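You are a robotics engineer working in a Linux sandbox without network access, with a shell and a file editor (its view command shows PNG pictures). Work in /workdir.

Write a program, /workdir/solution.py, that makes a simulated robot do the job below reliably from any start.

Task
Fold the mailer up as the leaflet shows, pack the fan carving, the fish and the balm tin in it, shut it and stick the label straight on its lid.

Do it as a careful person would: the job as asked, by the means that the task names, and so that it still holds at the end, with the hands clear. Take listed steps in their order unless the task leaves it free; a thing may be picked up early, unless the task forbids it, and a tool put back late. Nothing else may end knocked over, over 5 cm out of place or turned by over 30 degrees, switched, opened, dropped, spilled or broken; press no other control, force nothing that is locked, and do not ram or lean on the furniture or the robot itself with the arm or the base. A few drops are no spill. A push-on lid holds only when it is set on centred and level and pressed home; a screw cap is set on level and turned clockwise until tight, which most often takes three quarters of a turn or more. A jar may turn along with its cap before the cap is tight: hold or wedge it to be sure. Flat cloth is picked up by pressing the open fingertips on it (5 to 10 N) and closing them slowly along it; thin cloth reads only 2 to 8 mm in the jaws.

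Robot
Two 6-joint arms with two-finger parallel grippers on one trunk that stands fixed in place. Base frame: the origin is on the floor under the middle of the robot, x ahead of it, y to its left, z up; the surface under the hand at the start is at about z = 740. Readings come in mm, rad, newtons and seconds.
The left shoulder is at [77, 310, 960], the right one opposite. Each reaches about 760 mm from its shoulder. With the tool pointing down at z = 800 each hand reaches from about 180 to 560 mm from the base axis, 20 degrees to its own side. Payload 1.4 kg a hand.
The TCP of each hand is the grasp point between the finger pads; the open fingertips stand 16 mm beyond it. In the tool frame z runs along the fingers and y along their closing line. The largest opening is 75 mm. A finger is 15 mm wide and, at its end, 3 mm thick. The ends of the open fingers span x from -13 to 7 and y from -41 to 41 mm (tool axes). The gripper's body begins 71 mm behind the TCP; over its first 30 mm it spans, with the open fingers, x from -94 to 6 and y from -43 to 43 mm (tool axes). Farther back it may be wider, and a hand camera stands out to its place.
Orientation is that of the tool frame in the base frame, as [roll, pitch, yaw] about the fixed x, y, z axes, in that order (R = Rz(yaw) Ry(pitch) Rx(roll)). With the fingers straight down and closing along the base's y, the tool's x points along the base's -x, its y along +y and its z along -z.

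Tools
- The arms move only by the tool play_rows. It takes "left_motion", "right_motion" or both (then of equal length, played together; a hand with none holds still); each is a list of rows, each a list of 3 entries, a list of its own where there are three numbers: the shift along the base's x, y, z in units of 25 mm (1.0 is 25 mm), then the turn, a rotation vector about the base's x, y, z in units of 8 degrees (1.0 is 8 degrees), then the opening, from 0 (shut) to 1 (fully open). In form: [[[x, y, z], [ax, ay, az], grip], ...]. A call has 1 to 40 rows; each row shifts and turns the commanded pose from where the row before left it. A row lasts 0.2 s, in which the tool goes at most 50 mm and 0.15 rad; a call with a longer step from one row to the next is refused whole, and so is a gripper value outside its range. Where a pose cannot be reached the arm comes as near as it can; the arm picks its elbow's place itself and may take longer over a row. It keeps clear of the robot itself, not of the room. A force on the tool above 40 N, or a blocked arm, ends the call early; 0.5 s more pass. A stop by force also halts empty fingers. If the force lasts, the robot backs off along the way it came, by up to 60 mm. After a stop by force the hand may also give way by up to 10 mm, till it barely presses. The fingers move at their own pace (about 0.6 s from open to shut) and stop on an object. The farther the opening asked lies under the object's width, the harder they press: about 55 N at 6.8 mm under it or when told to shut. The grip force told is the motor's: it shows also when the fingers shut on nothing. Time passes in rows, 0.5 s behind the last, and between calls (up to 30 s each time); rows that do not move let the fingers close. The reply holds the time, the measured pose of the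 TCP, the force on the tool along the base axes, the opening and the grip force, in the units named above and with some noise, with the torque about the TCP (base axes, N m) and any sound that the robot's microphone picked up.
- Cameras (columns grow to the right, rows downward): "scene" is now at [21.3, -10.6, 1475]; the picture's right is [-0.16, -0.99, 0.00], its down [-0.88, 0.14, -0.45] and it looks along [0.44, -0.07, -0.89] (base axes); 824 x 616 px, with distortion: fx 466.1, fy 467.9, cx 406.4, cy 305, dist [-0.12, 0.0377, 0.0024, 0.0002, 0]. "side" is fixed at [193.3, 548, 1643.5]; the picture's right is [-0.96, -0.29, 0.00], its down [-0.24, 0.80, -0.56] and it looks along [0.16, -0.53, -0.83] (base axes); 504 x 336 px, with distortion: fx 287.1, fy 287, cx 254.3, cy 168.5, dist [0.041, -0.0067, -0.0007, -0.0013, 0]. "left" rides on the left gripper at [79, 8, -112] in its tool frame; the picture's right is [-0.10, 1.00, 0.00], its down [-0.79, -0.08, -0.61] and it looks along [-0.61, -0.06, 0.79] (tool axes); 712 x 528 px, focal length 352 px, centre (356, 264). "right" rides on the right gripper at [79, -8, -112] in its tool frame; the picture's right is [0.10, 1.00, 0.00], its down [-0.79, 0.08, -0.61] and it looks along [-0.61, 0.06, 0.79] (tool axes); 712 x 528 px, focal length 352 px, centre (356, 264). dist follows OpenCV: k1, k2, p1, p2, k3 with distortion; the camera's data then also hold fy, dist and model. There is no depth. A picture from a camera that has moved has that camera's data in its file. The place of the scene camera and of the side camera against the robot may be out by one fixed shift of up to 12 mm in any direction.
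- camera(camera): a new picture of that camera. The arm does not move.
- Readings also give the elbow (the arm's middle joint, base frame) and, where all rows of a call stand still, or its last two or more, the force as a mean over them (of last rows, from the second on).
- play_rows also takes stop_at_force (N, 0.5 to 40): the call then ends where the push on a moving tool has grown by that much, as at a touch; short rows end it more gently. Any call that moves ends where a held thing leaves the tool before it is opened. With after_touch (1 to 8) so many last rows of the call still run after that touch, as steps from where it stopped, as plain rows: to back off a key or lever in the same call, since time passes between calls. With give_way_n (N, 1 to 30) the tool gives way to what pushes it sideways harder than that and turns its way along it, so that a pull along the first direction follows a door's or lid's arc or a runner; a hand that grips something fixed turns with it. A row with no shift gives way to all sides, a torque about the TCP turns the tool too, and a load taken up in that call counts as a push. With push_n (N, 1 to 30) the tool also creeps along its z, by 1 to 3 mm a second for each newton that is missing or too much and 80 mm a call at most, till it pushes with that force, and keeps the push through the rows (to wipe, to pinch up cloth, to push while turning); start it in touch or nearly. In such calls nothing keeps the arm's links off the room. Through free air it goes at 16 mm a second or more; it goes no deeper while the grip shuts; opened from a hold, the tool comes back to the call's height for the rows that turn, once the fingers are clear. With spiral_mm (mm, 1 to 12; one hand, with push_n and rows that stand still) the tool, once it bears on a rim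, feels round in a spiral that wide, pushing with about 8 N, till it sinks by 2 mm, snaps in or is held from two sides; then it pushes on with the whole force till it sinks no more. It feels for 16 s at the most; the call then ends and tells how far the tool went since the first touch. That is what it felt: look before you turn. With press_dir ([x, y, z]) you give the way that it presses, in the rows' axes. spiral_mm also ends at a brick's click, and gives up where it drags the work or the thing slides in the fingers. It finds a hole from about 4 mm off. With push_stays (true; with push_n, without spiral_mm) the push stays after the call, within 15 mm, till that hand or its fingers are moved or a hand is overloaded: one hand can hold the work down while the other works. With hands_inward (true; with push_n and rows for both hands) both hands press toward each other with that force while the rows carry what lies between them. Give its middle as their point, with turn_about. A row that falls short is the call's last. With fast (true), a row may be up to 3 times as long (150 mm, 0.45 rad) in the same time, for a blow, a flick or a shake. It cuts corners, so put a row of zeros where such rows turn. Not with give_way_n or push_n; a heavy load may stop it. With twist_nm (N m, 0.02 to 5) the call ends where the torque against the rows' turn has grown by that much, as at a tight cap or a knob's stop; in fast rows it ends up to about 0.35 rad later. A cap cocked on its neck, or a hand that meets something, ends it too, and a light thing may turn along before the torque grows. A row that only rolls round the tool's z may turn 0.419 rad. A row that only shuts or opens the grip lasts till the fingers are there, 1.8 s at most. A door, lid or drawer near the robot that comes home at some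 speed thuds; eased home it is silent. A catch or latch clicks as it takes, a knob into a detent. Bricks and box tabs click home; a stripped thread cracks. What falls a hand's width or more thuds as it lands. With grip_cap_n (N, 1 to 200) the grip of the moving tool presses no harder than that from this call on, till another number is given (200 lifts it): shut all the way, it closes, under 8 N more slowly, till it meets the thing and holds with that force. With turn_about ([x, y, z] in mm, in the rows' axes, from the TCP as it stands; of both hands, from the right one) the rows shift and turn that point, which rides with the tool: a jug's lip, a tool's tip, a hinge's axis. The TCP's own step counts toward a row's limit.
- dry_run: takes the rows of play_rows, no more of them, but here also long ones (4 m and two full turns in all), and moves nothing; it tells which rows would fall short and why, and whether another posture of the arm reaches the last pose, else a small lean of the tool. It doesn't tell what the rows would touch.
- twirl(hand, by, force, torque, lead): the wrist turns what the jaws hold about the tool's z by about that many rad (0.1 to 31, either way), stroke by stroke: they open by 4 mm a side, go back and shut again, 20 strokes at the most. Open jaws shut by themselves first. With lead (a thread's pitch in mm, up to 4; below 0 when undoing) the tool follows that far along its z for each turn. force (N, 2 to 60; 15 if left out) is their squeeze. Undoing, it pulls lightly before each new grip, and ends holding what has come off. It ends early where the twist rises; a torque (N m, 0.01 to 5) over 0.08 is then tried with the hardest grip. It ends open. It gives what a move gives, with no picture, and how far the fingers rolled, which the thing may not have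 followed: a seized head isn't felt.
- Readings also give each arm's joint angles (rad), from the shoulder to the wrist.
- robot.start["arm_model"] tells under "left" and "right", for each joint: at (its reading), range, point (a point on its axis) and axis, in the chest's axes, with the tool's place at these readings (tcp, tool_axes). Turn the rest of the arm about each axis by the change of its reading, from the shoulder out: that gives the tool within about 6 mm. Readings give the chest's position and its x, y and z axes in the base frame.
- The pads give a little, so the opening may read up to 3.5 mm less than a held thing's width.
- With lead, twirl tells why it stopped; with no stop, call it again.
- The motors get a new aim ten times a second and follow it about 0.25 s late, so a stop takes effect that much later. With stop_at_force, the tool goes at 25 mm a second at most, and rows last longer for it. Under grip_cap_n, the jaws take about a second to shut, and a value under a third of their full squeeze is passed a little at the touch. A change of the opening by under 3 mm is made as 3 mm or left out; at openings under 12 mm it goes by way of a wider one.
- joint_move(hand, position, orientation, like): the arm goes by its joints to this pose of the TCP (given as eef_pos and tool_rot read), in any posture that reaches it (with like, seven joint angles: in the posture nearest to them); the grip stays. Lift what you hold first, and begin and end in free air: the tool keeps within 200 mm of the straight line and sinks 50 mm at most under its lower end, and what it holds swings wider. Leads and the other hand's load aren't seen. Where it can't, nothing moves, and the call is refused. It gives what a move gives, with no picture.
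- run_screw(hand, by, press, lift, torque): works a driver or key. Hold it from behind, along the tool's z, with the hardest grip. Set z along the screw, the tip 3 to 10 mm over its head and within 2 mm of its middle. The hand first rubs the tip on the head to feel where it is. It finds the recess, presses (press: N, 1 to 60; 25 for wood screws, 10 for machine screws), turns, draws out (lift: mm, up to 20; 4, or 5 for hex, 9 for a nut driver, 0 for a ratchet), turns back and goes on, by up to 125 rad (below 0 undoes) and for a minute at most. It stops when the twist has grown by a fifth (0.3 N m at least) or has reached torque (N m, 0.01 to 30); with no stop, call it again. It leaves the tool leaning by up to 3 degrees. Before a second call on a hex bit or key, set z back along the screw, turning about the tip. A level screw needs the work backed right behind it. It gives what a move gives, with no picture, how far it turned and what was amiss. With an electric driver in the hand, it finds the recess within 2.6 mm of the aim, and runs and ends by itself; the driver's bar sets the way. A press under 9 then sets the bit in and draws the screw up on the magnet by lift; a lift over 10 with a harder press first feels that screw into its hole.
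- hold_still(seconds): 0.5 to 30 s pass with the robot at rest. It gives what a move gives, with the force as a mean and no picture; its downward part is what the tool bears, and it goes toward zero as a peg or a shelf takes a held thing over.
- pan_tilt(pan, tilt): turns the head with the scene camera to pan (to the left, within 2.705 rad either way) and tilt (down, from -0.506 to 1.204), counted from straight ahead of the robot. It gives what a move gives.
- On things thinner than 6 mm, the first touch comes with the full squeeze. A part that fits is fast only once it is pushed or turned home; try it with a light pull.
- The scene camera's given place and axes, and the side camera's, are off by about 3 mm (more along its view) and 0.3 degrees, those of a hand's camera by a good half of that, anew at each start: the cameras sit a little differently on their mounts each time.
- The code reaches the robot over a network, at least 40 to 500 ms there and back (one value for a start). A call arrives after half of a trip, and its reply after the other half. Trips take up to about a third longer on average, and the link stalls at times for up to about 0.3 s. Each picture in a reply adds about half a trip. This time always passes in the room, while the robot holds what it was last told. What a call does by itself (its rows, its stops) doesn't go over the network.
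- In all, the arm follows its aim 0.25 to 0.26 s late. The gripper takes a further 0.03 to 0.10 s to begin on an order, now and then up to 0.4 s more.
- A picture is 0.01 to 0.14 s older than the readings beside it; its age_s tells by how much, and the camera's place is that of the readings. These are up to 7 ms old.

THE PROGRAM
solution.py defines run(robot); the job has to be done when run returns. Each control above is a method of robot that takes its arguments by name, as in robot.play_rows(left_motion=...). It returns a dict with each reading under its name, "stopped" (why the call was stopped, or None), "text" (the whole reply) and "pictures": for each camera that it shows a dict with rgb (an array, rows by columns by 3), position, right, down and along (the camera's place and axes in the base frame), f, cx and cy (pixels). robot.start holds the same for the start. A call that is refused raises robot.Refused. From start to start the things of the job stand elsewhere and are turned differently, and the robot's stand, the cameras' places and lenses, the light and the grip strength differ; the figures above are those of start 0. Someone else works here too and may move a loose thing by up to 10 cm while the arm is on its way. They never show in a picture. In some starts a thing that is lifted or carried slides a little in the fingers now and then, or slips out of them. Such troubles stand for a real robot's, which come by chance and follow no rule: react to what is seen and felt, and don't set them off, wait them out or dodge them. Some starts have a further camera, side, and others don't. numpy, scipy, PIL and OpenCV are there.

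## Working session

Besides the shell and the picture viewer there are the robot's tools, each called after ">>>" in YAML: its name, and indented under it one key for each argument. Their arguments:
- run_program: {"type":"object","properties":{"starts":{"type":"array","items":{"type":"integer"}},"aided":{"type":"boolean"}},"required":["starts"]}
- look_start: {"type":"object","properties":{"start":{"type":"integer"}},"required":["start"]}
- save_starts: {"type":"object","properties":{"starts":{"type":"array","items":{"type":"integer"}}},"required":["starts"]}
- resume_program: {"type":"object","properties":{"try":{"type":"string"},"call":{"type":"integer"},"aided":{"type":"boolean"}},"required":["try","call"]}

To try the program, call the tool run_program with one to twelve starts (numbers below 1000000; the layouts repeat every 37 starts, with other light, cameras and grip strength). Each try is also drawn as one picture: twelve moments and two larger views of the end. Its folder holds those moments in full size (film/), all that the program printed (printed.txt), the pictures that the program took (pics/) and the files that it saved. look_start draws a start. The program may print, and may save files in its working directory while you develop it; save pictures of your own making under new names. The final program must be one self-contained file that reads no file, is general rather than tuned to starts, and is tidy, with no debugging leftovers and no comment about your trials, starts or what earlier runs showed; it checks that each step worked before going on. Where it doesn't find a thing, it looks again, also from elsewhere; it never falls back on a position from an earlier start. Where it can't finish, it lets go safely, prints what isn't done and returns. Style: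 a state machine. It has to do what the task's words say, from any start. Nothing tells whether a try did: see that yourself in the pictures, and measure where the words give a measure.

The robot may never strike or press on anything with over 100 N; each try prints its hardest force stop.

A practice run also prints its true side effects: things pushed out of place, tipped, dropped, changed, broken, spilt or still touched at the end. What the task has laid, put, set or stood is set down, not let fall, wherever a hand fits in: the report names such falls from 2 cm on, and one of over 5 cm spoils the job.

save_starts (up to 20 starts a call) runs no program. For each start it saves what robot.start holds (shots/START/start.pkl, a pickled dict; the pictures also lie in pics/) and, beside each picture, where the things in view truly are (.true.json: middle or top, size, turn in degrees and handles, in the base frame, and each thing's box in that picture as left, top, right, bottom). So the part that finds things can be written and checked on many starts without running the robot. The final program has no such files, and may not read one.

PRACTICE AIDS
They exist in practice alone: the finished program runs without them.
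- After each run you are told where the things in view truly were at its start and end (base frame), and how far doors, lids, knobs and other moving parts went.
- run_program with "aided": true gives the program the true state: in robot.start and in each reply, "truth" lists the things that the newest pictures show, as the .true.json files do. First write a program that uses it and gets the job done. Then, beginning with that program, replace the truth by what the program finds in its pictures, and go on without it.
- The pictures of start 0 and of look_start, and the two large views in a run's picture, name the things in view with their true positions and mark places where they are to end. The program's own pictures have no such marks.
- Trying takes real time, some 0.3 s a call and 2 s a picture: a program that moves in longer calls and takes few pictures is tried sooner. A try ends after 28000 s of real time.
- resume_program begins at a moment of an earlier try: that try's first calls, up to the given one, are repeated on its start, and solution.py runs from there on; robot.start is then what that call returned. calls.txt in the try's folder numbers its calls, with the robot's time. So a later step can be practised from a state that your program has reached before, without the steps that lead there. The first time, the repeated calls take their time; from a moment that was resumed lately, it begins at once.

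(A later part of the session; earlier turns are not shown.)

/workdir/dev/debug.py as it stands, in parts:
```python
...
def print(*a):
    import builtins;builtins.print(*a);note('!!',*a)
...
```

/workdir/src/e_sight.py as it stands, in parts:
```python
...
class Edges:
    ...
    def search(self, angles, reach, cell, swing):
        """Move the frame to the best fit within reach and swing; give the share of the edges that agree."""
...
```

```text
truly, at the end (base frame, mm): mailer middle [341.0, -48.0, 741.0], turned -91.0 degrees; fan carving middle [355.0, -84.0, 751.0], turned -20.0 degrees; mailer inside top [345.0, -48.0, 743.0], turned -91.0 degrees; fish middle [353.0, -37.0, 751.0], turned 4.0 degrees; balm tin middle [346.0, 2.0, 751.0], turned -92.0 degrees; label middle [341.0, -67.0, 814.0], turned -91.0 degrees; yellow duster middle [358.0, 366.0, 758.0], its own corners [[268.0, 404.0, 741.0], [249.0, 359.0, 741.0], [448.0, 365.0, 741.0], [398.0, 435.0, 743.0]], 31% lying open; label feeder middle [548.0, -450.0, 777.0], turned -95.0 degrees; mailer right wall top middle [341.0, -143.0, 815.0], turned to 87.8 degrees (shut 90.0, open 0.0); mailer right outer wall middle [341.0, -147.0, 778.0], turned to 89.6 degrees (shut 90.0, open 0.0); mailer right front ear middle [307.0, -143.0, 777.0], turned to 89.6 degrees (shut 90.0, open 0.0); mailer right inner wall middle [341.0, -139.0, 779.0], turned to 91.7 degrees (shut 90.0, open 0.0); mailer right back ear middle [374.0, -144.0, 776.0], turned to 89.6 degrees (shut 90.0, open 0.0); blue duster middle [584.0, 374.0, 755.0], its own corners [[560.0, 367.0, 746.0], [515.0, 342.0, 741.0], [694.0, 345.0, 741.0], [690.0, 470.0, 741.0]], 35% lying open; mailer right lid wing middle [342.0, -129.0, 785.0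], turned to 103.0 degrees (shut 90.0, open 0.0); order board middle [520.0, 215.0, 744.0], turned -90.0 degrees
truly, parts that move: mailer right outer wall turns from 90 (shut) to 0 (open) degrees: 0 at the start, 0 to 90.4 on the way, 89.6 at the end; mailer right back ear turns from 90 (shut) to 0 (open) degrees: 0 at the start, 0 to 172 on the way, 89.6 at the end; mailer right wall top turns from 90 (shut) to 0 (open) degrees: 0 at the start, -0.6 to 89.3 on the way, 87.8 at the end; mailer back wall turns from 90 (shut) to 0 (open) degrees: -0 at the start, -0 to 92.2 on the way, 90.7 at the end; mailer right front ear turns from 90 (shut) to 0 (open) degrees: -0 at the start, -0 to 172 on the way, 89.6 at the end; mailer front wall turns from 90 (shut) to 0 (open) degrees: 0 at the start, 0 to 90.5 on the way, 89.4 at the end; mailer right inner wall turns from 90 (shut) to 0 (open) degrees: 0 at the start, 0 to 139.9 on the way, 91.7 at the end; mailer right lid wing turns from 90 (shut) to 0 (open) degrees: 0 at the start, 0 to 172 on the way, 103 at the end
The mailer is packed, shut and labelled.

start 106: the program ran to its end; ended at 911 s after 923 calls; force stops 0; side effects: none; picture: runs/088_start106/film.png
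truly, at the start (base frame, mm): mailer middle [345.0, -69.0, 741.0], turned -76.0 degrees; fan carving middle [537.0, 268.0, 757.0], turned -89.0 degrees; mailer inside top [349.0, -68.0, 743.0], turned -76.0 degrees; fish middle [457.0, 268.0, 757.0], turned -89.0 degrees; balm tin middle [377.0, 267.0, 757.0], turned -89.0 degrees; label middle [463.0, -379.0, 815.0], turned -90.0 degrees; mailer front wall middle [251.0, -94.0, 741.0], turned to 0.0 degrees (shut 90.0, open 0.0); mailer left inner wall middle [292.0, 138.0, 741.0], turned to 0.0 degrees (shut 90.0, open 0.0); mailer left wall top middle [302.0, 100.0, 741.0], turned to 0.0 degrees (shut 90.0, open 0.0); mailer right outer wall middle [379.0, -200.0, 741.0], turned to 0.0 degrees (shut 90.0, open 0.0); mailer back wall middle [440.0, -45.0, 741.0], turned to -0.0 degrees (shut 90.0, open 0.0); mailer right front ear middle [282.0, -212.0, 741.0], turned to -0.0 degrees (shut 90.0, open 0.0); order board middle [457.0, 267.0, 744.0], turned -89.0 degrees; mailer left outer wall middle [312.0, 61.0, 741.0], turned to 0.0 degrees (shut 90.0, open 0.0); mailer left front ear middle [221.0, 25.0, 741.0], turned to -0.0 degrees (shut 90.0, open 0.0); mailer left back ear middle [408.0, 73.0, 741.0], turned to 0.0 degrees (shut 90.0, open 0.0)
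truly, at the end (base frame, mm): mailer middle [344.0, -2.0, 741.0], turned -92.0 degrees; fan carving middle [351.0, -41.0, 751.0], turned -20.0 degrees; mailer inside top [348.0, -2.0, 743.0], turned -92.0 degrees; fish middle [349.0, 8.0, 751.0], turned -2.0 degrees; balm tin middle [348.0, 50.0, 751.0], turned -92.0 degrees; label middle [342.0, -22.0, 814.0], turned -92.0 degrees; yellow duster middle [308.0, 416.0, 758.0], its own corners [[218.0, 454.0, 741.0], [199.0, 409.0, 741.0], [398.0, 415.0, 741.0], [348.0, 485.0, 743.0]], 31% lying open; label feeder middle [501.0, -379.0, 777.0], turned -90.0 degrees; blue duster middle [533.0, 424.0, 755.0], its own corners [[510.0, 417.0, 746.0], [465.0, 392.0, 741.0], [644.0, 396.0, 741.0], [640.0, 520.0, 741.0]], 35% lying open; order board middle [457.0, 267.0, 744.0], turned -89.0 degrees; mailer right wall top middle [341.0, -97.0, 815.0], turned to 89.4 degrees (shut 90.0, open 0.0); mailer left wall top middle [348.0, 93.0, 815.0], turned to 84.1 degrees (shut 90.0, open 0.0); mailer right outer wall middle [340.0, -101.0, 778.0], turned to 89.6 degrees (shut 90.0, open 0.0); mailer right front ear middle [306.0, -96.0, 777.0], turned to 89.6 degrees (shut 90.0, open 0.0); mailer right inner wall middle [341.0, -94.0, 779.0], turned to 90.1 degrees (shut 90.0, open 0.0); mailer left front ear middle [313.0, 94.0, 777.0], turned to 89.6 degrees (shut 90.0, open 0.0)
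truly, parts that move: mailer front wall turns from 90 (shut) to 0 (open) degrees: 0 at the start, 0 to 90.3 on the way, 89.4 at the end; mailer left inner wall turns from 90 (shut) to 0 (open) degrees: 0 at the start, 0 to 137.1 on the way, 95.3 at the end; mailer left wall top turns from 90 (shut) to 0 (open) degrees: 0 at the start, 0 to 89.7 on the way, 84.1 at the end; mailer right outer wall turns from 90 (shut) to 0 (open) degrees: 0 at the start, -0.1 to 90.4 on the way, 89.6 at the end; mailer back wall turns from 90 (shut) to 0 (open) degrees: -0 at the start, -0 to 92.2 on the way, 90.7 at the end; mailer right front ear turns from 90 (shut) to 0 (open) degrees: -0 at the start, -0 to 172 on the way, 89.6 at the end; mailer left outer wall turns from 90 (shut) to 0 (open) degrees: 0 at the start, 0 to 90.4 on the way, 89.7 at the end; mailer left front ear turns from 90 (shut) to 0 (open) degrees: -0 at the start, -0 to 168.7 on the way, 89.6 at the end
The mailer is packed, shut and labelled.

start 107: the program ran to its end; ended at 1006 s after 867 calls; force stops 0; side effects: none; picture: runs/088_start107/film.png
truly, at the start (base frame, mm): mailer middle [353.0, -117.0, 741.0], turned -98.0 degrees; fan carving middle [550.0, 215.0, 757.0], turned -90.0 degrees; mailer inside top [357.0, -118.0, 743.0], turned -98.0 degrees; fish middle [470.0, 216.0, 757.0], turned -90.0 degrees; balm tin middle [390.0, 215.0, 757.0], turned -90.0 degrees; label middle [463.0, -435.0, 815.0], turned -78.0 degrees; mailer front wall middle [257.0, -103.0, 741.0], turned to 0.0 degrees (shut 90.0, open 0.0); mailer right front ear middle [240.0, -225.0, 741.0], turned to -0.0 degrees (shut 90.0, open 0.0); mailer right outer wall middle [334.0,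 -251.0, 741.0], turned to 0.0 degrees (shut 90.0, open 0.0); mailer back wall middle [451.0, -131.0, 741.0], turned to -0.0 degrees (shut 90.0, open 0.0); mailer left front ear middle [275.0, 18.0, 741.0], turned to -0.0 degrees (shut 90.0, open 0.0); mailer left outer wall middle [373.0, 17.0, 741.0], turned to 0.0 degrees (shut 90.0, open 0.0); mailer right wall top middle [329.0, -290.0, 741.0], turned to 0.0 degrees (shut 90.0, open 0.0); mailer right back ear middle [432.0, -252.0, 741.0], turned to 0.0 degrees (shut 90.0, open 0.0); mailer left wall top middle [378.0, 56.0, 741.0], turned to 0.0 degrees (shut 90.0, open 0.0); mailer left back ear middle [467.0, -9.0, 741.0], turned to 0.0 degrees (shut 90.0, open 0.0)
truly, at the end (base frame, mm): mailer middle [346.0, -44.0, 741.0], turned -94.0 degrees; fan carving middle [351.0, -83.0, 751.0], turned -21.0 degrees; mailer inside top [350.0, -44.0, 743.0], turned -94.0 degrees; fish middle [354.0, -37.0, 751.0], turned -4.0 degrees; balm tin middle [355.0, 4.0, 751.0], turned -93.0 degrees; label middle [341.0, -64.0, 814.0], turned -94.0 degrees; yellow duster middle [308.0, 366.0, 758.0], its own corners [[218.0, 404.0, 741.0], [199.0, 359.0, 741.0], [398.0, 365.0, 741.0], [348.0, 435.0, 743.0]], 31% lying open; label feeder middle [501.0, -427.0, 777.0], turned -78.0 degrees; blue duster middle [534.0, 374.0, 755.0], its own corners [[510.0, 367.0, 746.0], [465.0, 342.0, 741.0], [644.0, 345.0, 741.0], [640.0, 470.0, 741.0]], 35% lying open; mailer right wall top middle [340.0, -139.0, 815.0], turned to 89.1 degrees (shut 90.0, open 0.0); order board middle [470.0, 215.0, 744.0], turned -90.0 degrees; mailer right outer wall middle [340.0, -142.0, 778.0], turned to 89.6 degrees (shut 90.0, open 0.0); mailer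 right front ear middle [306.0, -137.0, 777.0], turned to 89.6 degrees (shut 90.0, open 0.0); mailer right inner wall middle [340.0, -135.0, 779.0], turned to 90.4 degrees (shut 90.0, open 0.0); mailer right back ear middle [373.0, -141.0, 776.0], turned to 89.6 degrees (shut 90.0, open 0.0); mailer left wall top middle [352.0, 51.0, 815.0], turned to 83.9 degrees (shut 90.0, open 0.0)
truly, parts that move: mailer front wall turns from 90 (shut) to 0 (open) degrees: 0 at the start, 0 to 91.1 on the way, 89.5 at the end; mailer right front ear turns from 90 (shut) to 0 (open) degrees: -0 at the start, -0 to 172 on the way, 89.6 at the end; mailer right outer wall turns from 90 (shut) to 0 (open) degrees: 0 at the start, 0 to 90.4 on the way, 89.6 at the end; mailer back wall turns from 90 (shut) to 0 (open) degrees: -0 at the start, -0 to 92.2 on the way, 90.7 at the end; mailer left front ear turns from 90 (shut) to 0 (open) degrees: -0 at the start, -0 to 172 on the way, 89.6 at the end; mailer left outer wall turns from 90 (shut) to 0 (open) degrees: 0 at the start, -0.1 to 90.4 on the way, 89.7 at the end; mailer right wall top turns from 90 (shut) to 0 (open) degrees: 0 at the start, -0.4 to 90.6 on the way, 89.1 at the end; mailer right back ear turns from 90 (shut) to 0 (open) degrees: 0 at the start, 0 to 172 on the way, 89.6 at the end
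The mailer is packed, shut and labelled.

start 108: the program ran to its end; ended at 1219 s after 881 calls; force stops 0; side effects: none; picture: runs/088_start108/film.png
truly, at the start (base frame, mm): mailer middle [360.0, -72.0, 741.0], turned -72.0 degrees; fan carving middle [588.0, 267.0, 757.0], turned -89.0 degrees; mailer inside top [364.0, -71.0, 743.0], turned -72.0 degrees; fish middle [508.0, 266.0, 757.0], turned -89.0 degrees; balm tin middle [428.0, 264.0, 757.0], turned -89.0 degrees; label middle [508.0, -385.0, 815.0], turned -92.0 degrees; mailer front wall middle [267.0, -102.0, 741.0], turned to 0.0 degrees (shut 90.0, open 0.0); mailer right front ear middle [305.0, -218.0, 741.0], turned to -0.0 degrees (shut 90.0, open 0.0); mailer right outer wall middle [401.0, -200.0, 741.0], turned to 0.0 degrees (shut 90.0, open 0.0); mailer right wall top middle [413.0, -238.0, 741.0], turned to 0.0 degrees (shut 90.0, open 0.0); mailer left front ear middle [231.0, 16.0, 741.0], turned to -0.0 degrees (shut 90.0, open 0.0); mailer back wall middle [453.0, -42.0, 741.0], turned to -0.0 degrees (shut 90.0, open 0.0); yellow duster middle [358.0, 416.0, 758.0], its own corners [[268.0, 454.0, 741.0], [249.0, 409.0, 741.0], [448.0, 415.0, 741.0], [398.0, 485.0, 743.0]], 31% lying open; mailer right back ear middle [489.0, -159.0, 741.0], turned to 0.0 degrees (shut 90.0, open 0.0); mailer left outer wall middle [319.0, 57.0, 741.0], turned to 0.0 degrees (shut 90.0, open 0.0); mailer right inner wall middle [425.0, -276.0, 741.0], turned to 0.0 degrees (shut 90.0, open 0.0)
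truly, at the end (base frame, mm): mailer middle [356.0, -8.0, 741.0], turned -93.0 degrees; fan carving middle [351.0, -50.0, 751.0], turned -21.0 degrees; mailer inside top [360.0, -8.0, 743.0], turned -93.0 degrees; fish middle [355.0, 2.0, 751.0], turned -7.0 degrees; balm tin middle [360.0, 44.0, 751.0], turned -91.0 degrees; label middle [352.0, -26.0, 814.0], turned -93.0 degrees; yellow duster middle [358.0, 416.0, 758.0], its own corners [[268.0, 454.0, 741.0], [249.0, 409.0, 741.0], [448.0, 415.0, 741.0], [398.0, 485.0, 743.0]], 31% lying open; label feeder middle [546.0, -386.0, 777.0], turned -92.0 degrees; blue duster middle [584.0, 424.0, 755.0], its own corners [[560.0, 417.0, 746.0], [515.0, 392.0, 741.0], [694.0, 395.0, 741.0], [690.0, 520.0, 741.0]], 35% lying open; order board middle [508.0, 265.0, 744.0], turned -89.0 degrees; mailer right wall top middle [350.0, -103.0, 815.0], turned to 89.2 degrees (shut 90.0, open 0.0); mailer right outer wall middle [350.0, -106.0, 778.0], turned to 89.6 degrees (shut 90.0, open 0.0); mailer right front ear middle [316.0, -101.0, 777.0], turned to 89.6 degrees (shut 90.0, open 0.0); mailer right inner wall middle [351.0, -99.0, 779.0], turned to 90.2 degrees (shut 90.0, open 0.0); mailer right back ear middle [384.0, -104.0, 776.0], turned to 89.6 degrees (shut 90.0, open 0.0); mailer right lid wing middle [353.0, -88.0, 786.0], turned to 103.1 degrees (shut 90.0, open 0.0)
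truly, parts that move: mailer front wall turns from 90 (shut) to 0 (open) degrees: 0 at the start, 0 to 91.1 on the way, 89.5 at the end; mailer right front ear turns from 90 (shut) to 0 (open) degrees: -0 at the start, -0 to 172 on the way, 89.6 at the end; mailer right outer wall turns from 90 (shut) to 0 (open) degrees: 0 at the start, 0 to 90.4 on the way, 89.6 at the end; mailer right wall top turns from 90 (shut) to 0 (open) degrees: 0 at the start, -0.5 to 91 on the way, 89.2 at the end; mailer left front ear turns from 90 (shut) to 0 (open) degrees: -0 at the start, -0 to 172 on the way, 89.6 at the end; mailer back wall turns from 90 (shut) to 0 (open) degrees: -0 at the start, -0 to 92.2 on the way, 90.7 at the end; mailer right back ear turns from 90 (shut) to 0 (open) degrees: 0 at the start, 0 to 172 on the way, 89.6 at the end; mailer left outer wall turns from 90 (shut) to 0 (open) degrees: 0 at the start, 0 to 90.4 on the way, 89.6 at the end
The mailer is packed, shut and labelled.

start 109: the program ran to its end; ended at 1018 s after 938 calls; force stops 0; side effects: none; picture: runs/088_start109/film.png
truly, at the start (base frame, mm): mailer middle [357.0, -70.0, 741.0], turned -85.0 degrees; fan carving middle [550.0, 265.0, 757.0], turned -90.0 degrees; mailer inside top [361.0, -69.0, 743.0], turned -85.0 degrees; fish middle [470.0, 266.0, 757.0], turned -90.0 degrees; balm tin middle [390.0, 265.0, 757.0], turned -90.0 degrees; label middle [461.0, -391.0, 815.0], turned -88.0 degrees; mailer right front ear middle [271.0, -200.0, 741.0], turned to -0.0 degrees (shut 90.0, open 0.0); mailer front wall middle [260.0, -78.0, 741.0], turned to 0.0 degrees (shut 90.0, open 0.0); mailer right outer wall middle [368.0, -204.0, 741.0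], turned to 0.0 degrees (shut 90.0, open 0.0); yellow duster middle [308.0, 416.0, 758.0], its own corners [[218.0, 454.0, 741.0], [199.0, 409.0, 741.0], [398.0, 415.0, 741.0], [348.0, 485.0, 743.0]], 31% lying open; mailer right wall top middle [371.0, -244.0, 741.0], turned to 0.0 degrees (shut 90.0, open 0.0); mailer right inner wall middle [375.0, -283.0, 741.0], turned to 0.0 degrees (shut 90.0, open 0.0); mailer right back ear middle [463.0, -184.0, 741.0], turned to 0.0 degrees (shut 90.0, open 0.0); mailer back wall middle [455.0, -62.0, 741.0], turned to -0.0 degrees (shut 90.0, open 0.0); mailer left front ear middle [251.0, 44.0, 741.0], turned to -0.0 degrees (shut 90.0, open 0.0); mailer left outer wall middle [346.0, 65.0, 741.0], turned to 0.0 degrees (shut 90.0, open 0.0)
truly, at the end (base frame, mm): mailer middle [344.0, 1.0, 741.0], turned -103.0 degrees; fan carving middle [351.0, -39.0, 751.0], turned -29.0 degrees; mailer inside top [348.0, 0.0, 743.0], turned -103.0 degrees; fish middle [360.0, 11.0, 751.0], turned -15.0 degrees; balm tin middle [365.0, 52.0, 751.0], turned -108.0 degrees; label middle [337.0, -18.0, 814.0], turned -102.0 degrees; yellow duster middle [308.0, 416.0, 758.0], its own corners [[218.0, 454.0, 741.0], [199.0, 409.0, 741.0], [398.0, 415.0, 741.0], [348.0, 485.0, 743.0]], 31% lying open; label feeder middle [499.0, -390.0, 777.0], turned -88.0 degrees; blue duster middle [534.0, 424.0, 755.0], its own corners [[510.0, 417.0, 746.0], [465.0, 392.0, 741.0], [644.0, 395.0, 741.0], [640.0, 520.0, 741.0]], 35% lying open; order board middle [470.0, 265.0, 744.0], turned -90.0 degrees; mailer right wall top middle [323.0, -92.0, 815.0], turned to 89.0 degrees (shut 90.0, open 0.0); mailer right outer wall middle [322.0,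 -95.0, 778.0], turned to 89.6 degrees (shut 90.0, open 0.0); mailer right back ear middle [355.0, -99.0, 776.0], turned to 89.6 degrees (shut 90.0, open 0.0); mailer left wall top middle [365.0, 94.0, 815.0], turned to 87.9 degrees (shut 90.0, open 0.0); mailer left front ear middle [332.0, 101.0, 777.0], turned to 89.6 degrees (shut 90.0, open 0.0); mailer right inner wall middle [324.0, -88.0, 779.0], turned to 90.4 degrees (shut 90.0, open 0.0)
truly, parts that move: mailer right front ear turns from 90 (shut) to 0 (open) degrees: -0 at the start, -0 to 172 on the way, 89.6 at the end; mailer front wall turns from 90 (shut) to 0 (open) degrees: 0 at the start, 0 to 90.2 on the way, 89.4 at the end; mailer right outer wall turns from 90 (shut) to 0 (open) degrees: 0 at the start, 0 to 90.4 on the way, 89.6 at the end; mailer right wall top turns from 90 (shut) to 0 (open) degrees: 0 at the start, -0.3 to 91.1 on the way, 89 at the end; mailer right inner wall turns from 90 (shut) to 0 (open) degrees: 0 at the start, 0 to 140.6 on the way, 90.4 at the end; mailer right back ear turns from 90 (shut) to 0 (open) degrees: 0 at the start, 0 to 172 on the way, 89.6 at the end; mailer back wall turns from 90 (shut) to 0 (open) degrees: -0 at the start, -0 to 92.2 on the way, 90.7 at the end; mailer left front ear turns from 90 (shut) to 0 (open) degrees: -0 at the start, -0 to 172 on the way, 89.6 at the end
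Setback in crease_tuck: the tuck flap does not fold
The mailer is packed, shut and labelled.

start 110: the program ran to its end; ended at 950 s after 949 calls; force stops 0; side effects: none; picture: runs/088_start110/film.png
truly, at the start (base frame, mm): mailer middle [410.0, -69.0, 741.0], turned -90.0 degrees; fan carving middle [613.0, 253.0, 757.0], turned -94.0 degrees; mailer inside top [414.0, -69.0, 743.0], turned -90.0 degrees; fish middle [533.0, 259.0, 757.0], turned -94.0 degrees; balm tin middle [453.0, 263.0, 757.0], turned -94.0 degrees; label middle [510.0, -395.0, 815.0], turned -90.0 degrees; yellow duster middle [358.0, 416.0, 758.0], its own corners [[268.0, 454.0, 741.0], [249.0, 409.0, 741.0], [448.0, 415.0, 741.0], [398.0, 485.0, 743.0]], 31% lying open; mailer front wall middle [313.0, -69.0, 741.0], turned to 0.0 degrees (shut 90.0, open 0.0); mailer right front ear middle [313.0, -191.0, 741.0], turned to -0.0 degrees (shut 90.0, open 0.0); mailer right outer wall middle [410.0, -204.0, 741.0], turned to 0.0 degrees (shut 90.0, open 0.0); mailer left front ear middle [314.0, 54.0, 741.0], turned to -0.0 degrees (shut 90.0, open 0.0); mailer right wall top middle [410.0, -244.0, 741.0], turned to 0.0 degrees (shut 90.0, open 0.0); mailer left outer wall middle [411.0, 66.0, 741.0], turned to 0.0 degrees (shut 90.0, open 0.0); mailer back wall middle [509.0, -70.0, 741.0], turned to -0.0 degrees (shut 90.0, open 0.0); mailer right inner wall middle [409.0, -283.0, 741.0], turned to 0.0 degrees (shut 90.0, open 0.0); mailer right back ear middle [507.0, -192.0, 741.0], turned to 0.0 degrees (shut 90.0, open 0.0)
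truly, at the end (base frame, mm): mailer middle [362.0, -8.0, 741.0], turned -91.0 degrees; fan carving middle [364.0, -47.0, 751.0], turned -20.0 degrees; mailer inside top [366.0, -8.0, 743.0], turned -91.0 degrees; fish middle [365.0, 3.0, 751.0], turned -1.0 degrees; balm tin middle [363.0, 44.0, 751.0], turned -96.0 degrees; label middle [364.0, -27.0, 814.0], turned -91.0 degrees; yellow duster middle [358.0, 416.0, 758.0], its own corners [[268.0, 454.0, 741.0], [249.0, 409.0, 741.0], [448.0, 415.0, 741.0], [398.0, 485.0, 743.0]], 31% lying open; label feeder middle [548.0, -395.0, 777.0], turned -90.0 degrees; blue duster middle [584.0, 424.0, 755.0], its own corners [[560.0, 417.0, 746.0], [515.0, 392.0, 741.0], [694.0, 395.0, 741.0], [690.0, 520.0, 741.0]], 35% lying open; order board middle [533.0, 258.0, 744.0], turned -94.0 degrees; mailer right wall top middle [360.0, -103.0, 815.0], turned to 88.9 degrees (shut 90.0, open 0.0); mailer left wall top middle [364.0, 87.0, 815.0], turned to 85.3 degrees (shut 90.0, open 0.0); mailer right outer wall middle [360.0, -106.0, 778.0], turned to 89.6 degrees (shut 90.0, open 0.0); mailer right front ear middle [326.0, -102.0, 777.0], turned to 89.6 degrees (shut 90.0, open 0.0); mailer left front ear middle [330.0, 88.0, 777.0], turned to 89.6 degrees (shut 90.0, open 0.0); mailer left outer wall middle [364.0, 91.0, 778.0], turned to 89.6 degrees (shut 90.0, open 0.0)
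truly, parts that move: mailer front wall turns from 90 (shut) to 0 (open) degrees: 0 at the start, 0 to 90 on the way, 89.4 at the end; mailer right front ear turns from 90 (shut) to 0 (open) degrees: -0 at the start, -0 to 172 on the way, 89.6 at the end; mailer right outer wall turns from 90 (shut) to 0 (open) degrees: 0 at the start, -0.1 to 90.4 on the way, 89.6 at the end; mailer left front ear turns from 90 (shut) to 0 (open) degrees: -0 at the start, -0 to 171 on the way, 89.6 at the end; mailer right wall top turns from 90 (shut) to 0 (open) degrees: 0 at the start, -0.6 to 90.5 on the way, 88.9 at the end; mailer left outer wall turns from 90 (shut) to 0 (open) degrees: 0 at the start, -0.1 to 90.4 on the way, 89.6 at the end; mailer back wall turns from 90 (shut) to 0 (open) degrees: -0 at the start, -0 to 92.2 on the way, 90.7 at the end; mailer right inner wall turns from 90 (shut) to 0 (open) degrees: 0 at the start, 0 to 140.8 on the way, 90.5 at the end
The mailer is packed, shut and labelled.

start 111: the program ran to its end; ended at 1194 s after 928 calls; force stops 0; side effects: none; picture: runs/088_start111/film.png
truly, at the start (base frame, mm): mailer middle [294.0, -123.0, 741.0], turned -89.0 degrees; fan carving middle [550.0, 215.0, 757.0], turned -90.0 degrees; mailer inside top [298.0, -123.0, 743.0], turned -89.0 degrees; fish middle [470.0, 216.0, 757.0], turned -90.0 degrees; balm tin middle [390.0, 215.0, 757.0], turned -90.0 degrees; label middle [463.0, -449.0, 815.0], turned -93.0 degrees; yellow duster middle [308.0, 366.0, 758.0], its own corners [[218.0, 404.0, 741.0], [199.0, 359.0, 741.0], [398.0, 365.0, 741.0], [348.0, 435.0, 743.0]], 31% lying open; mailer right outer wall middle [295.0, -258.0, 741.0], turned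 to 0.0 degrees (shut 90.0, open 0.0); mailer right back ear middle [392.0, -245.0, 741.0], turned to 0.0 degrees (shut 90.0, open 0.0); mailer right wall top middle [296.0, -298.0, 741.0], turned to 0.0 degrees (shut 90.0, open 0.0); mailer back wall middle [392.0, -122.0, 741.0], turned to -0.0 degrees (shut 90.0, open 0.0); mailer right inner wall middle [296.0, -337.0, 741.0], turned to 0.0 degrees (shut 90.0, open 0.0); mailer right front ear middle [198.0, -246.0, 741.0], turned to -0.0 degrees (shut 90.0, open 0.0); mailer right lid wing middle [490.0, -235.0, 741.0], turned to 0.0 degrees (shut 90.0, open 0.0); mailer front wall middle [196.0, -124.0, 741.0], turned to 0.0 degrees (shut 90.0, open 0.0); mailer lid middle [488.0, -121.0, 741.0], turned to -0.0 degrees (shut 90.0, open 0.0)
truly, at the end (base frame, mm): mailer middle [362.0, -49.0, 741.0], turned -94.0 degrees; fan carving middle [362.0, -90.0, 751.0], turned -24.0 degrees; mailer inside top [366.0, -49.0, 743.0], turned -94.0 degrees; fish middle [367.0, -39.0, 751.0], turned -6.0 degrees; balm tin middle [370.0, 3.0, 751.0], turned -93.0 degrees; label middle [359.0, -67.0, 814.0], turned -94.0 degrees; yellow duster middle [308.0, 366.0, 758.0], its own corners [[218.0, 404.0, 741.0], [199.0, 359.0, 741.0], [398.0, 365.0, 741.0], [348.0, 435.0, 743.0]], 31% lying open; label feeder middle [501.0, -451.0, 777.0], turned -93.0 degrees; blue duster middle [533.0, 374.0, 755.0], its own corners [[510.0, 367.0, 746.0], [465.0, 342.0, 741.0], [644.0, 346.0, 741.0], [640.0, 470.0, 741.0]], 35% lying open; mailer right wall top middle [356.0, -144.0, 815.0], turned to 88.7 degrees (shut 90.0, open 0.0); order board middle [470.0, 215.0, 744.0], turned -90.0 degrees; mailer right outer wall middle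 [355.0, -147.0, 778.0], turned to 89.6 degrees (shut 90.0, open 0.0); mailer right front ear middle [322.0, -142.0, 777.0], turned to 89.6 degrees (shut 90.0, open 0.0); mailer right inner wall middle [356.0, -140.0, 779.0], turned to 90.7 degrees (shut 90.0, open 0.0); mailer right back ear middle [389.0, -146.0, 776.0], turned to 89.6 degrees (shut 90.0, open 0.0); mailer right lid wing middle [358.0, -130.0, 786.0], turned to 103.1 degrees (shut 90.0, open 0.0)
truly, parts that move: mailer right outer wall turns from 90 (shut) to 0 (open) degrees: 0 at the start, 0 to 90.4 on the way, 89.6 at the end; mailer right back ear turns from 90 (shut) to 0 (open) degrees: 0 at the start, 0 to 172 on the way, 89.6 at the end; mailer right wall top turns from 90 (shut) to 0 (open) degrees: 0 at the start, -1.7 to 90.4 on the way, 88.7 at the end; mailer back wall turns from 90 (shut) to 0 (open) degrees: -0 at the start, -0 to 92.2 on the way, 90.7 at the end; mailer right inner wall turns from 90 (shut) to 0 (open) degrees: 0 at the start, 0 to 136.8 on the way, 90.7 at the end; mailer right front ear turns from 90 (shut) to 0 (open) degrees: -0 at the start, -0 to 172 on the way, 89.6 at the end; mailer right lid wing turns from 90 (shut) to 0 (open) degrees: 0 at the start, 0 to 172 on the way, 103.1 at the end; mailer front wall turns from 90 (shut) to 0 (open) degrees: 0 at the start, 0 to 91 on the way, 89.4 at the end
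The mailer is packed, shut and labelled.
```

View /workdir/runs/088_start109/film.png

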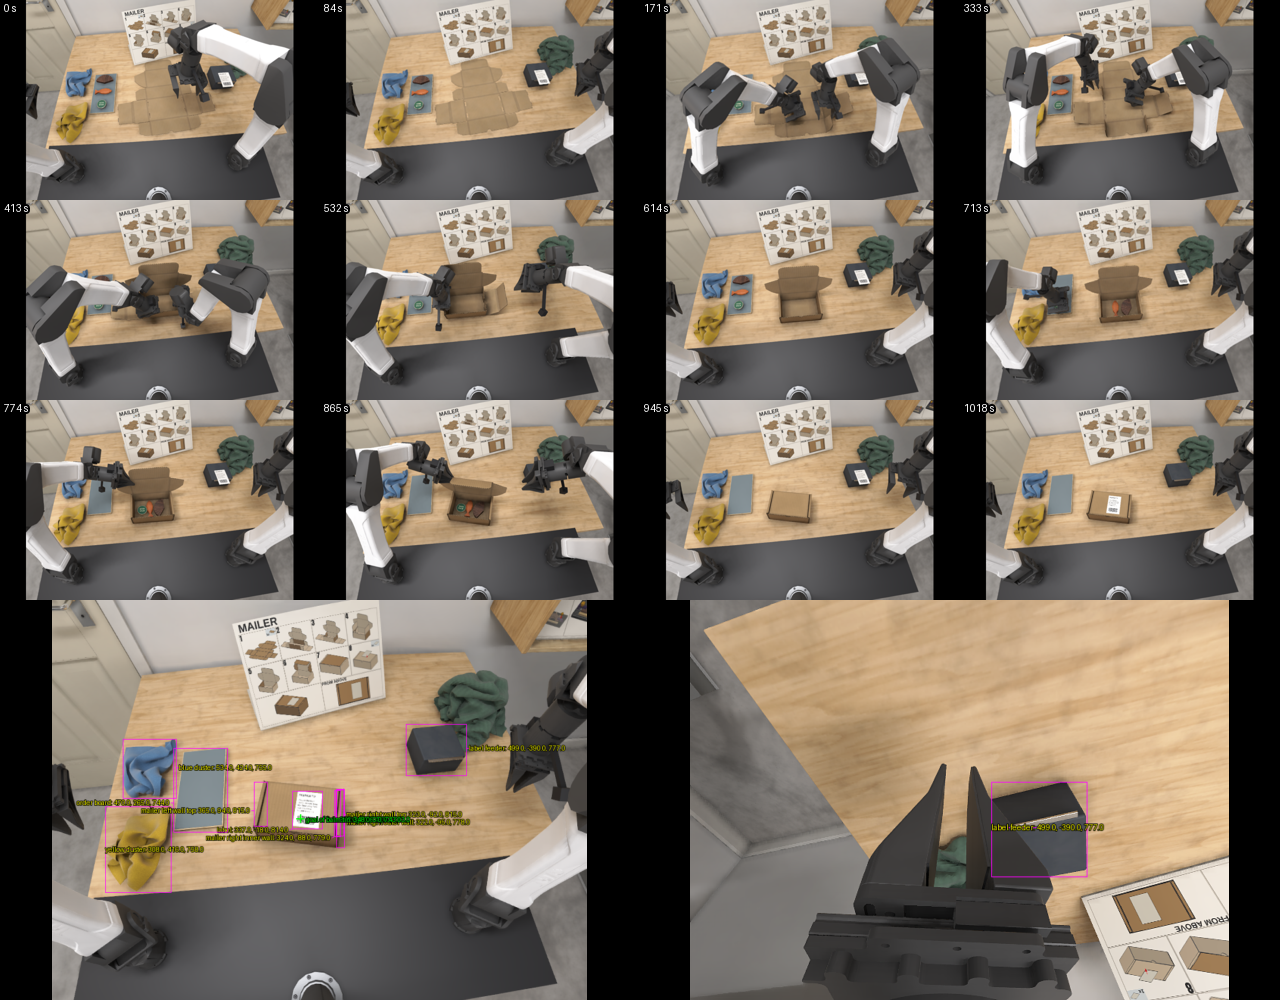

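```bash
cd /workdir; ls runs/088_start109/film runs/088_start109/pics | tr '\n' ' ' | cut -c1-900; for s in 100 101 102 103 104 105 106 107 108 109 110 111; do ls runs/088_start$s/pics/*scene.png | tail -1; done > /tmp/last.txt; cat /tmp/last.txt | head -3; cat m.py
```

```text
runs/088_start109/film: 00_0s.png 01_84s.png 02_171s.png 03_333s.png 04_413s.png 05_532s.png 06_614s.png 07_713s.png 08_774s.png 09_865s.png 10_945s.png 11_1018s.png  runs/088_start109/pics: 000_left.json 000_left.png 000_right.json 000_right.png 000_scene.json 000_scene.png 000_side.json 000_side.png 007_scene.json 007_scene.png 010_left.json 010_left.png 014_left.json 014_left.png 018_left.json 018_left.png 021_left.json 021_left.png 025_left.json 025_left.png 028_left.json 028_left.png 032_left.json 032_left.png 035_left.json 035_left.png 057_scene.json 057_scene.png 060_right.json 060_right.png 064_right.json 064_right.png 067_right.json 067_right.png 071_right.json 071_right.png 074_right.json 074_right.png 078_right.json 078_right.png 081_right.json 081_right.png 085_right.json 085_right.png 098_scene.json 098_scene.png 099_scene.json 099_scene.png 147_scene.json 147_scene.png 155_
runs/088_start100/pics/965_scene.png
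runs/088_start101/pics/991_scene.png
runs/088_start102/pics/996_scene.png
#!/usr/bin/env python3
# montage: m.py [-w width] [-c cols] [-r x0,y0,x1,y1] files
import sys,cv2,numpy as np,argparse,os
p=argparse.ArgumentParser();p.add_argument('-w',type=int,default=520);p.add_argument('-c',type=int,default=3);p.add_argument('-r');p.add_argument('-o',default='/tmp/m.jpg');p.add_argument('f',nargs='+');a=p.parse_args()
ims=[]
for f in a.f:
    im=cv2.imread(f)
    if a.r and ('scene' in f or 'film' in f):
        x0,y0,x1,y1=map(int,a.r.split(','));im=im[y0:y1,x0:x1]
    h=a.w*3//4
    s=min(a.w/im.shape[1],h/im.shape[0])
    im=cv2.resize(im,None,fx=s,fy=s,interpolation=cv2.INTER_AREA if s<1 else cv2.INTER_CUBIC)
    c=np.zeros((h,a.w,3),np.uint8);c[:im.shape[0],:im.shape[1]]=im[:h,:a.w]
    cv2.putText(c,os.path.basename(f)[:-4],(3,14),0,0.5,(0,0,0),3);cv2.putText(c,os.path.basename(f)[:-4],(3,14),0,0.5,(0,255,255),1)
    ims.append(c)
while len(ims)%a.c: ims.append(ims[0]*0)
cv2.imwrite(a.o,np.vstack([np.hstack(ims[i:i+a.c]) for i in range(0,len(ims),a.c)]),[1,90])
```

```bash
cd /workdir; ./m.py -w 400 -c 4 -r 270,210,530,405 $(cat /tmp/last.txt)
```

```text
(no output)
```

View /tmp/m.jpg

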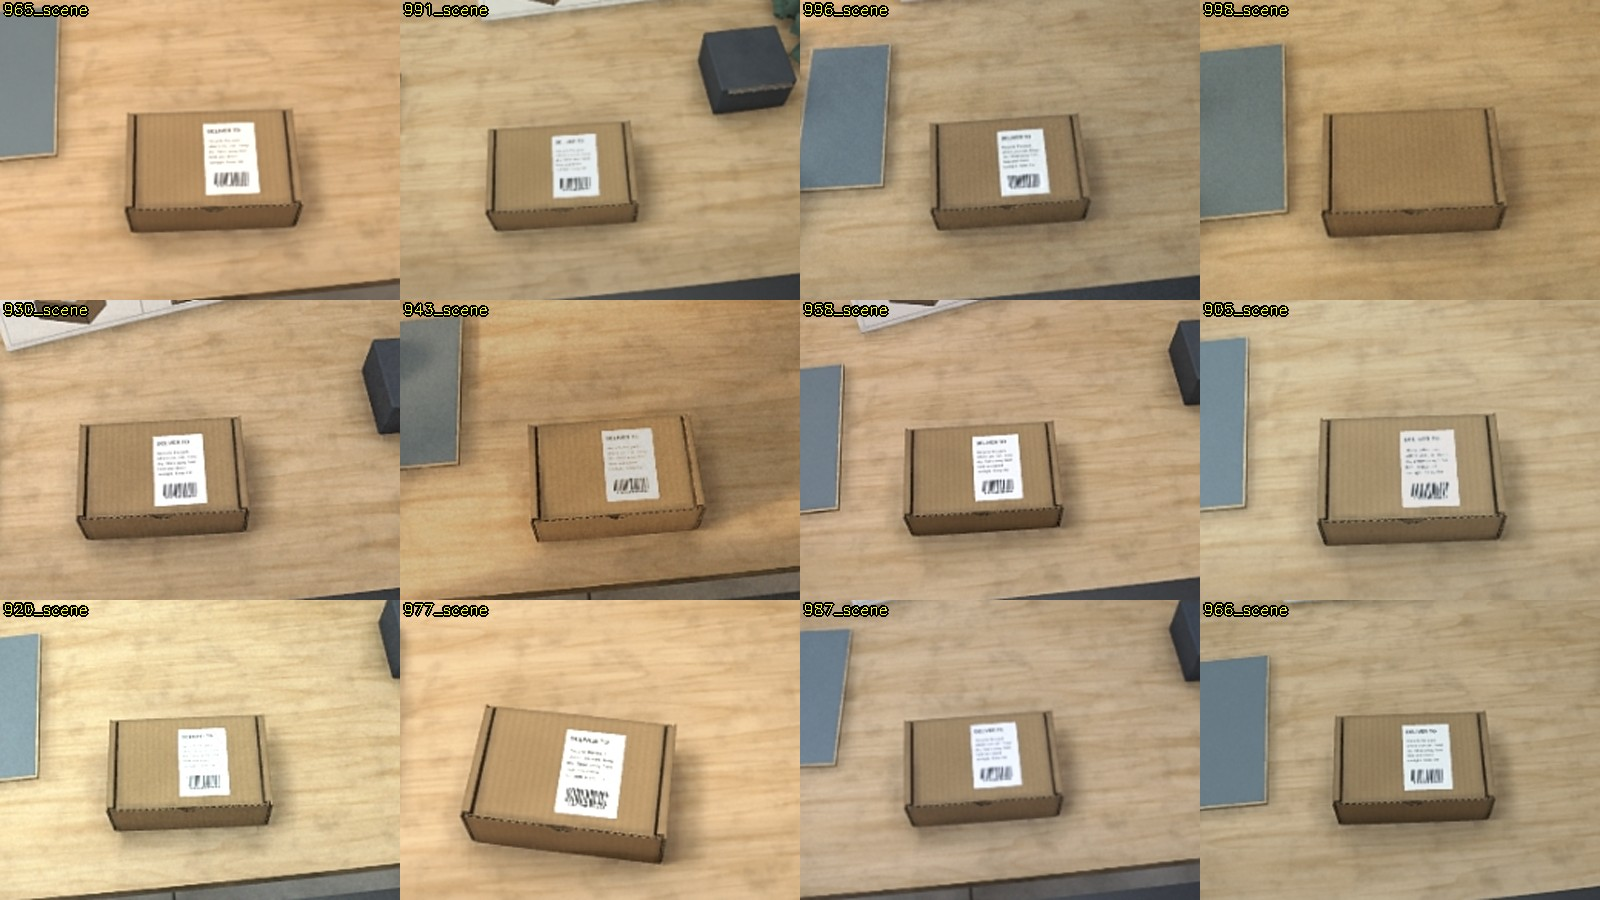

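```bash
cd /workdir; ls runs/088_start103/pics/*scene.png | sort -V | tail -3; ./m.py -w 400 -c 1 -r 270,210,530,405 $(ls runs/088_start103/pics/*scene.png | sort -V | tail -1); for d in runs/08[567]_start*; do grep -m5 " fold_tuck r" $d/out.txt | tail -4 | python3 -c "
import sys,re
o=[]
for l in sys.stdin:
    g=lambda p:[round(float(x)) for x in re.search(p+r' \[(.*?)\]',l)[1].split()]
    T=re.search(r' T=(\d+)',l);L=re.search(r' L=(-?\d+)',l);m=g('miss');f=g('F')
    o.append('m%d,%d F%d,%d T%s L%s'%(m[0],m[2],f[0],f[2],T and T[1],L[1] if L else 0))
if o: print('$d'[5:].replace('_start','/'),' | '.join(o))"; done
```

```text
runs/088_start103/pics/998_scene.png
runs/088_start103/pics/1001_scene.png
runs/088_start103/pics/1038_scene.png
085/0 m-6,-2 F7,3 T57 L0 | m-7,-2 F3,4 T80 L0 | m-6,-3 F-3,3 T105 L0 | m-3,-3 F-4,2 T123 L0
085/11 m-7,-4 F4,2 T58 L1 | m-6,-3 F5,3 T81 L1 | m-5,-4 F-1,4 T105 L1 | m-3,-2 F-2,4 T122 L1
085/13 m-6,-4 F8,3 T57 L0 | m-4,-2 F6,4 T80 L0 | m-2,-3 F-1,4 T107 L0 | m-6,3 F-3,10 T115 L4
085/14 m-6,-5 F6,3 T58 L0 | m-4,-4 F-2,2 T82 L0 | m-2,-5 F-2,5 T109 L0 | m0,-4 F0,5 T127 L0
085/2 m-6,-5 F6,3 T59 L0 | m-5,-3 F5,4 T82 L0 | m-2,-4 F-2,4 T108 L0 | m0,-2 F-2,4 T125 L0
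085/22 m-5,-4 F6,3 T57 L0 | m-5,-1 F4,7 T78 L1 | m-7,3 F0,14 T96 L4 | m-12,10 F-3,15 T103 L10
085/4 m-6,-4 F5,3 T56 L1 | m-5,-4 F5,5 T80 L1 | m-3,-3 F-1,7 T104 L1 | m-9,4 F-3,11 T108 L7
085/5 m-6,-3 F7,3 T56 L0 | m-5,-3 F5,3 T81 L0 | m-2,-3 F-1,4 T107 L0 | m-2,-2 F-2,5 T125 L0
085/6 m-6,-4 F7,3 T57 L0 | m-4,-3 F6,4 T80 L0 | m-2,-3 F-1,5 T107 L0 | m-3,0 F-2,6 T121 L0
085/7 m-5,-3 F7,3 T55 L0 | m-3,-3 F6,4 T82 L0 | m0,-2 F0,5 T110 L0 | m-1,-2 F-2,4 T128 L0
085/9 m-6,-4 F8,3 T58 L0 | m-3,-3 F4,4 T82 L0 | m0,-3 F-1,5 T109 L0 | m-7,3 F-4,11 T114 L5
086/10 m-6,-5 F7,2 T58 L0 | m-4,-3 F2,3 T81 L0 | m-2,-4 F-1,4 T108 L0 | m-1,-3 F-1,5 T126 L0
086/45 m-4,-2 F4,2 T53 L0 | m-2,-2 F5,3 T78 L0 | m-5,2 F-3,11 T97 L4 | m-10,11 F-3,14 T100 L11
086/49 m-7,-4 F6,4 T57 L0 | m-4,-4 F5,3 T81 L0 | m-2,-4 F-1,4 T108 L0 | m-4,-1 F-3,6 T122 L0
086/52 m-6,-3 F5,3 T58 L-1 | m-6,-3 F6,4 T82 L-1 | m-4,-2 F-2,4 T106 L-1 | m-8,3 F-3,10 T113 L5
086/57 m-7,-3 F7,4 T58 L0 | m-6,-2 F5,4 T82 L0 | m-4,-3 F0,5 T108 L0 | m-5,-1 F-2,7 T122 L0
086/60 m-7,-4 F7,3 T60 L0 | m-5,-4 F6,4 T84 L0 | m-3,-2 F0,8 T106 L0 | m-9,6 F-4,12 T109 L8
086/61 m-5,-4 F6,3 T57 L0 | m-6,-4 F4,3 T81 L0 | m-6,0 F-2,12 T99 L3 | m-11,6 F-4,12 T106 L8
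086/70 m-5,-3 F6,4 T56 L0 | m-2,-4 F5,4 T82 L0 | m0,-5 F0,4 T112 L0 | m-1,-3 F-1,4 T128 L0
087/11 m-8,-3 F4,2 T58 L0 | m-7,-3 F6,2 T81 L0 | m-5,-2 F-2,4 T104 L0 | m-4,-1 F-2,4 T121 L0
087/14 m-5,-1 F6,3 T54 L0 | m-3,-3 F4,4 T80 L0 | m-1,-1 F-1,6 T106 L0 | m1,-2 F-2,5 T126 L0
087/25 m-6,-2 F5,4 T56 L0 | m-4,-2 F6,3 T81 L0 | m-2,-2 F-1,5 T107 L0 | m-1,0 F-1,5 T125 L0
087/28 m-5,-3 F4,2 T55 L0 | m-3,-3 F5,4 T82 L0 | m0,-3 F-1,4 T111 L0 | m-3,-1 F-2,6 T126 L0
087/31 m-8,-2 F6,3 T58 L0 | m-8,-2 F5,3 T81 L0 | m-6,-2 F-1,5 T103 L0 | m-3,-2 F-2,4 T121 L0
087/32 m-5,-3 F3,2 T55 L0 | m6,4 F3,9 T67 L1 | m11,9 F1,19 T90 L2 | m-1,14 F-3,19 T100 L11
087/34 m-5,-3 F7,3 T58 L-1 | m-5,-4 F5,4 T84 L-1 | m-3,-4 F0,5 T109 L-1 | m-4,0 F-2,7 T122 L0
087/35 m-6,-4 F7,3 T58 L0 | m-4,-2 F2,6 T79 L1 | m-6,1 F-2,15 T97 L6 | m-11,7 F-3,15 T104 L12
087/39 m-8,-5 F6,3 T59 L0 | m-6,-5 F5,3 T83 L0 | m-3,-4 F-1,4 T108 L0 | m-2,-3 F-2,5 T125 L0
087/47 m-6,-3 F6,2 T55 L0 | m-4,-1 F3,4 T78 L0 | m-2,-3 F0,5 T106 L0 | m-8,5 F-4,11 T112 L5
087/53 m-5,-6 F6,2 T58 L0 | m-3,-6 F4,4 T84 L0 | m-1,-5 F0,4 T110 L0 | m-6,-2 F-2,7 T122 L1
087/67 m-8,-3 F6,3 T57 L0 | m-5,-4 F0,1 T82 L0 | m-2,-3 F-1,4 T107 L0 | m-1,-2 F-2,6 T125 L0
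```

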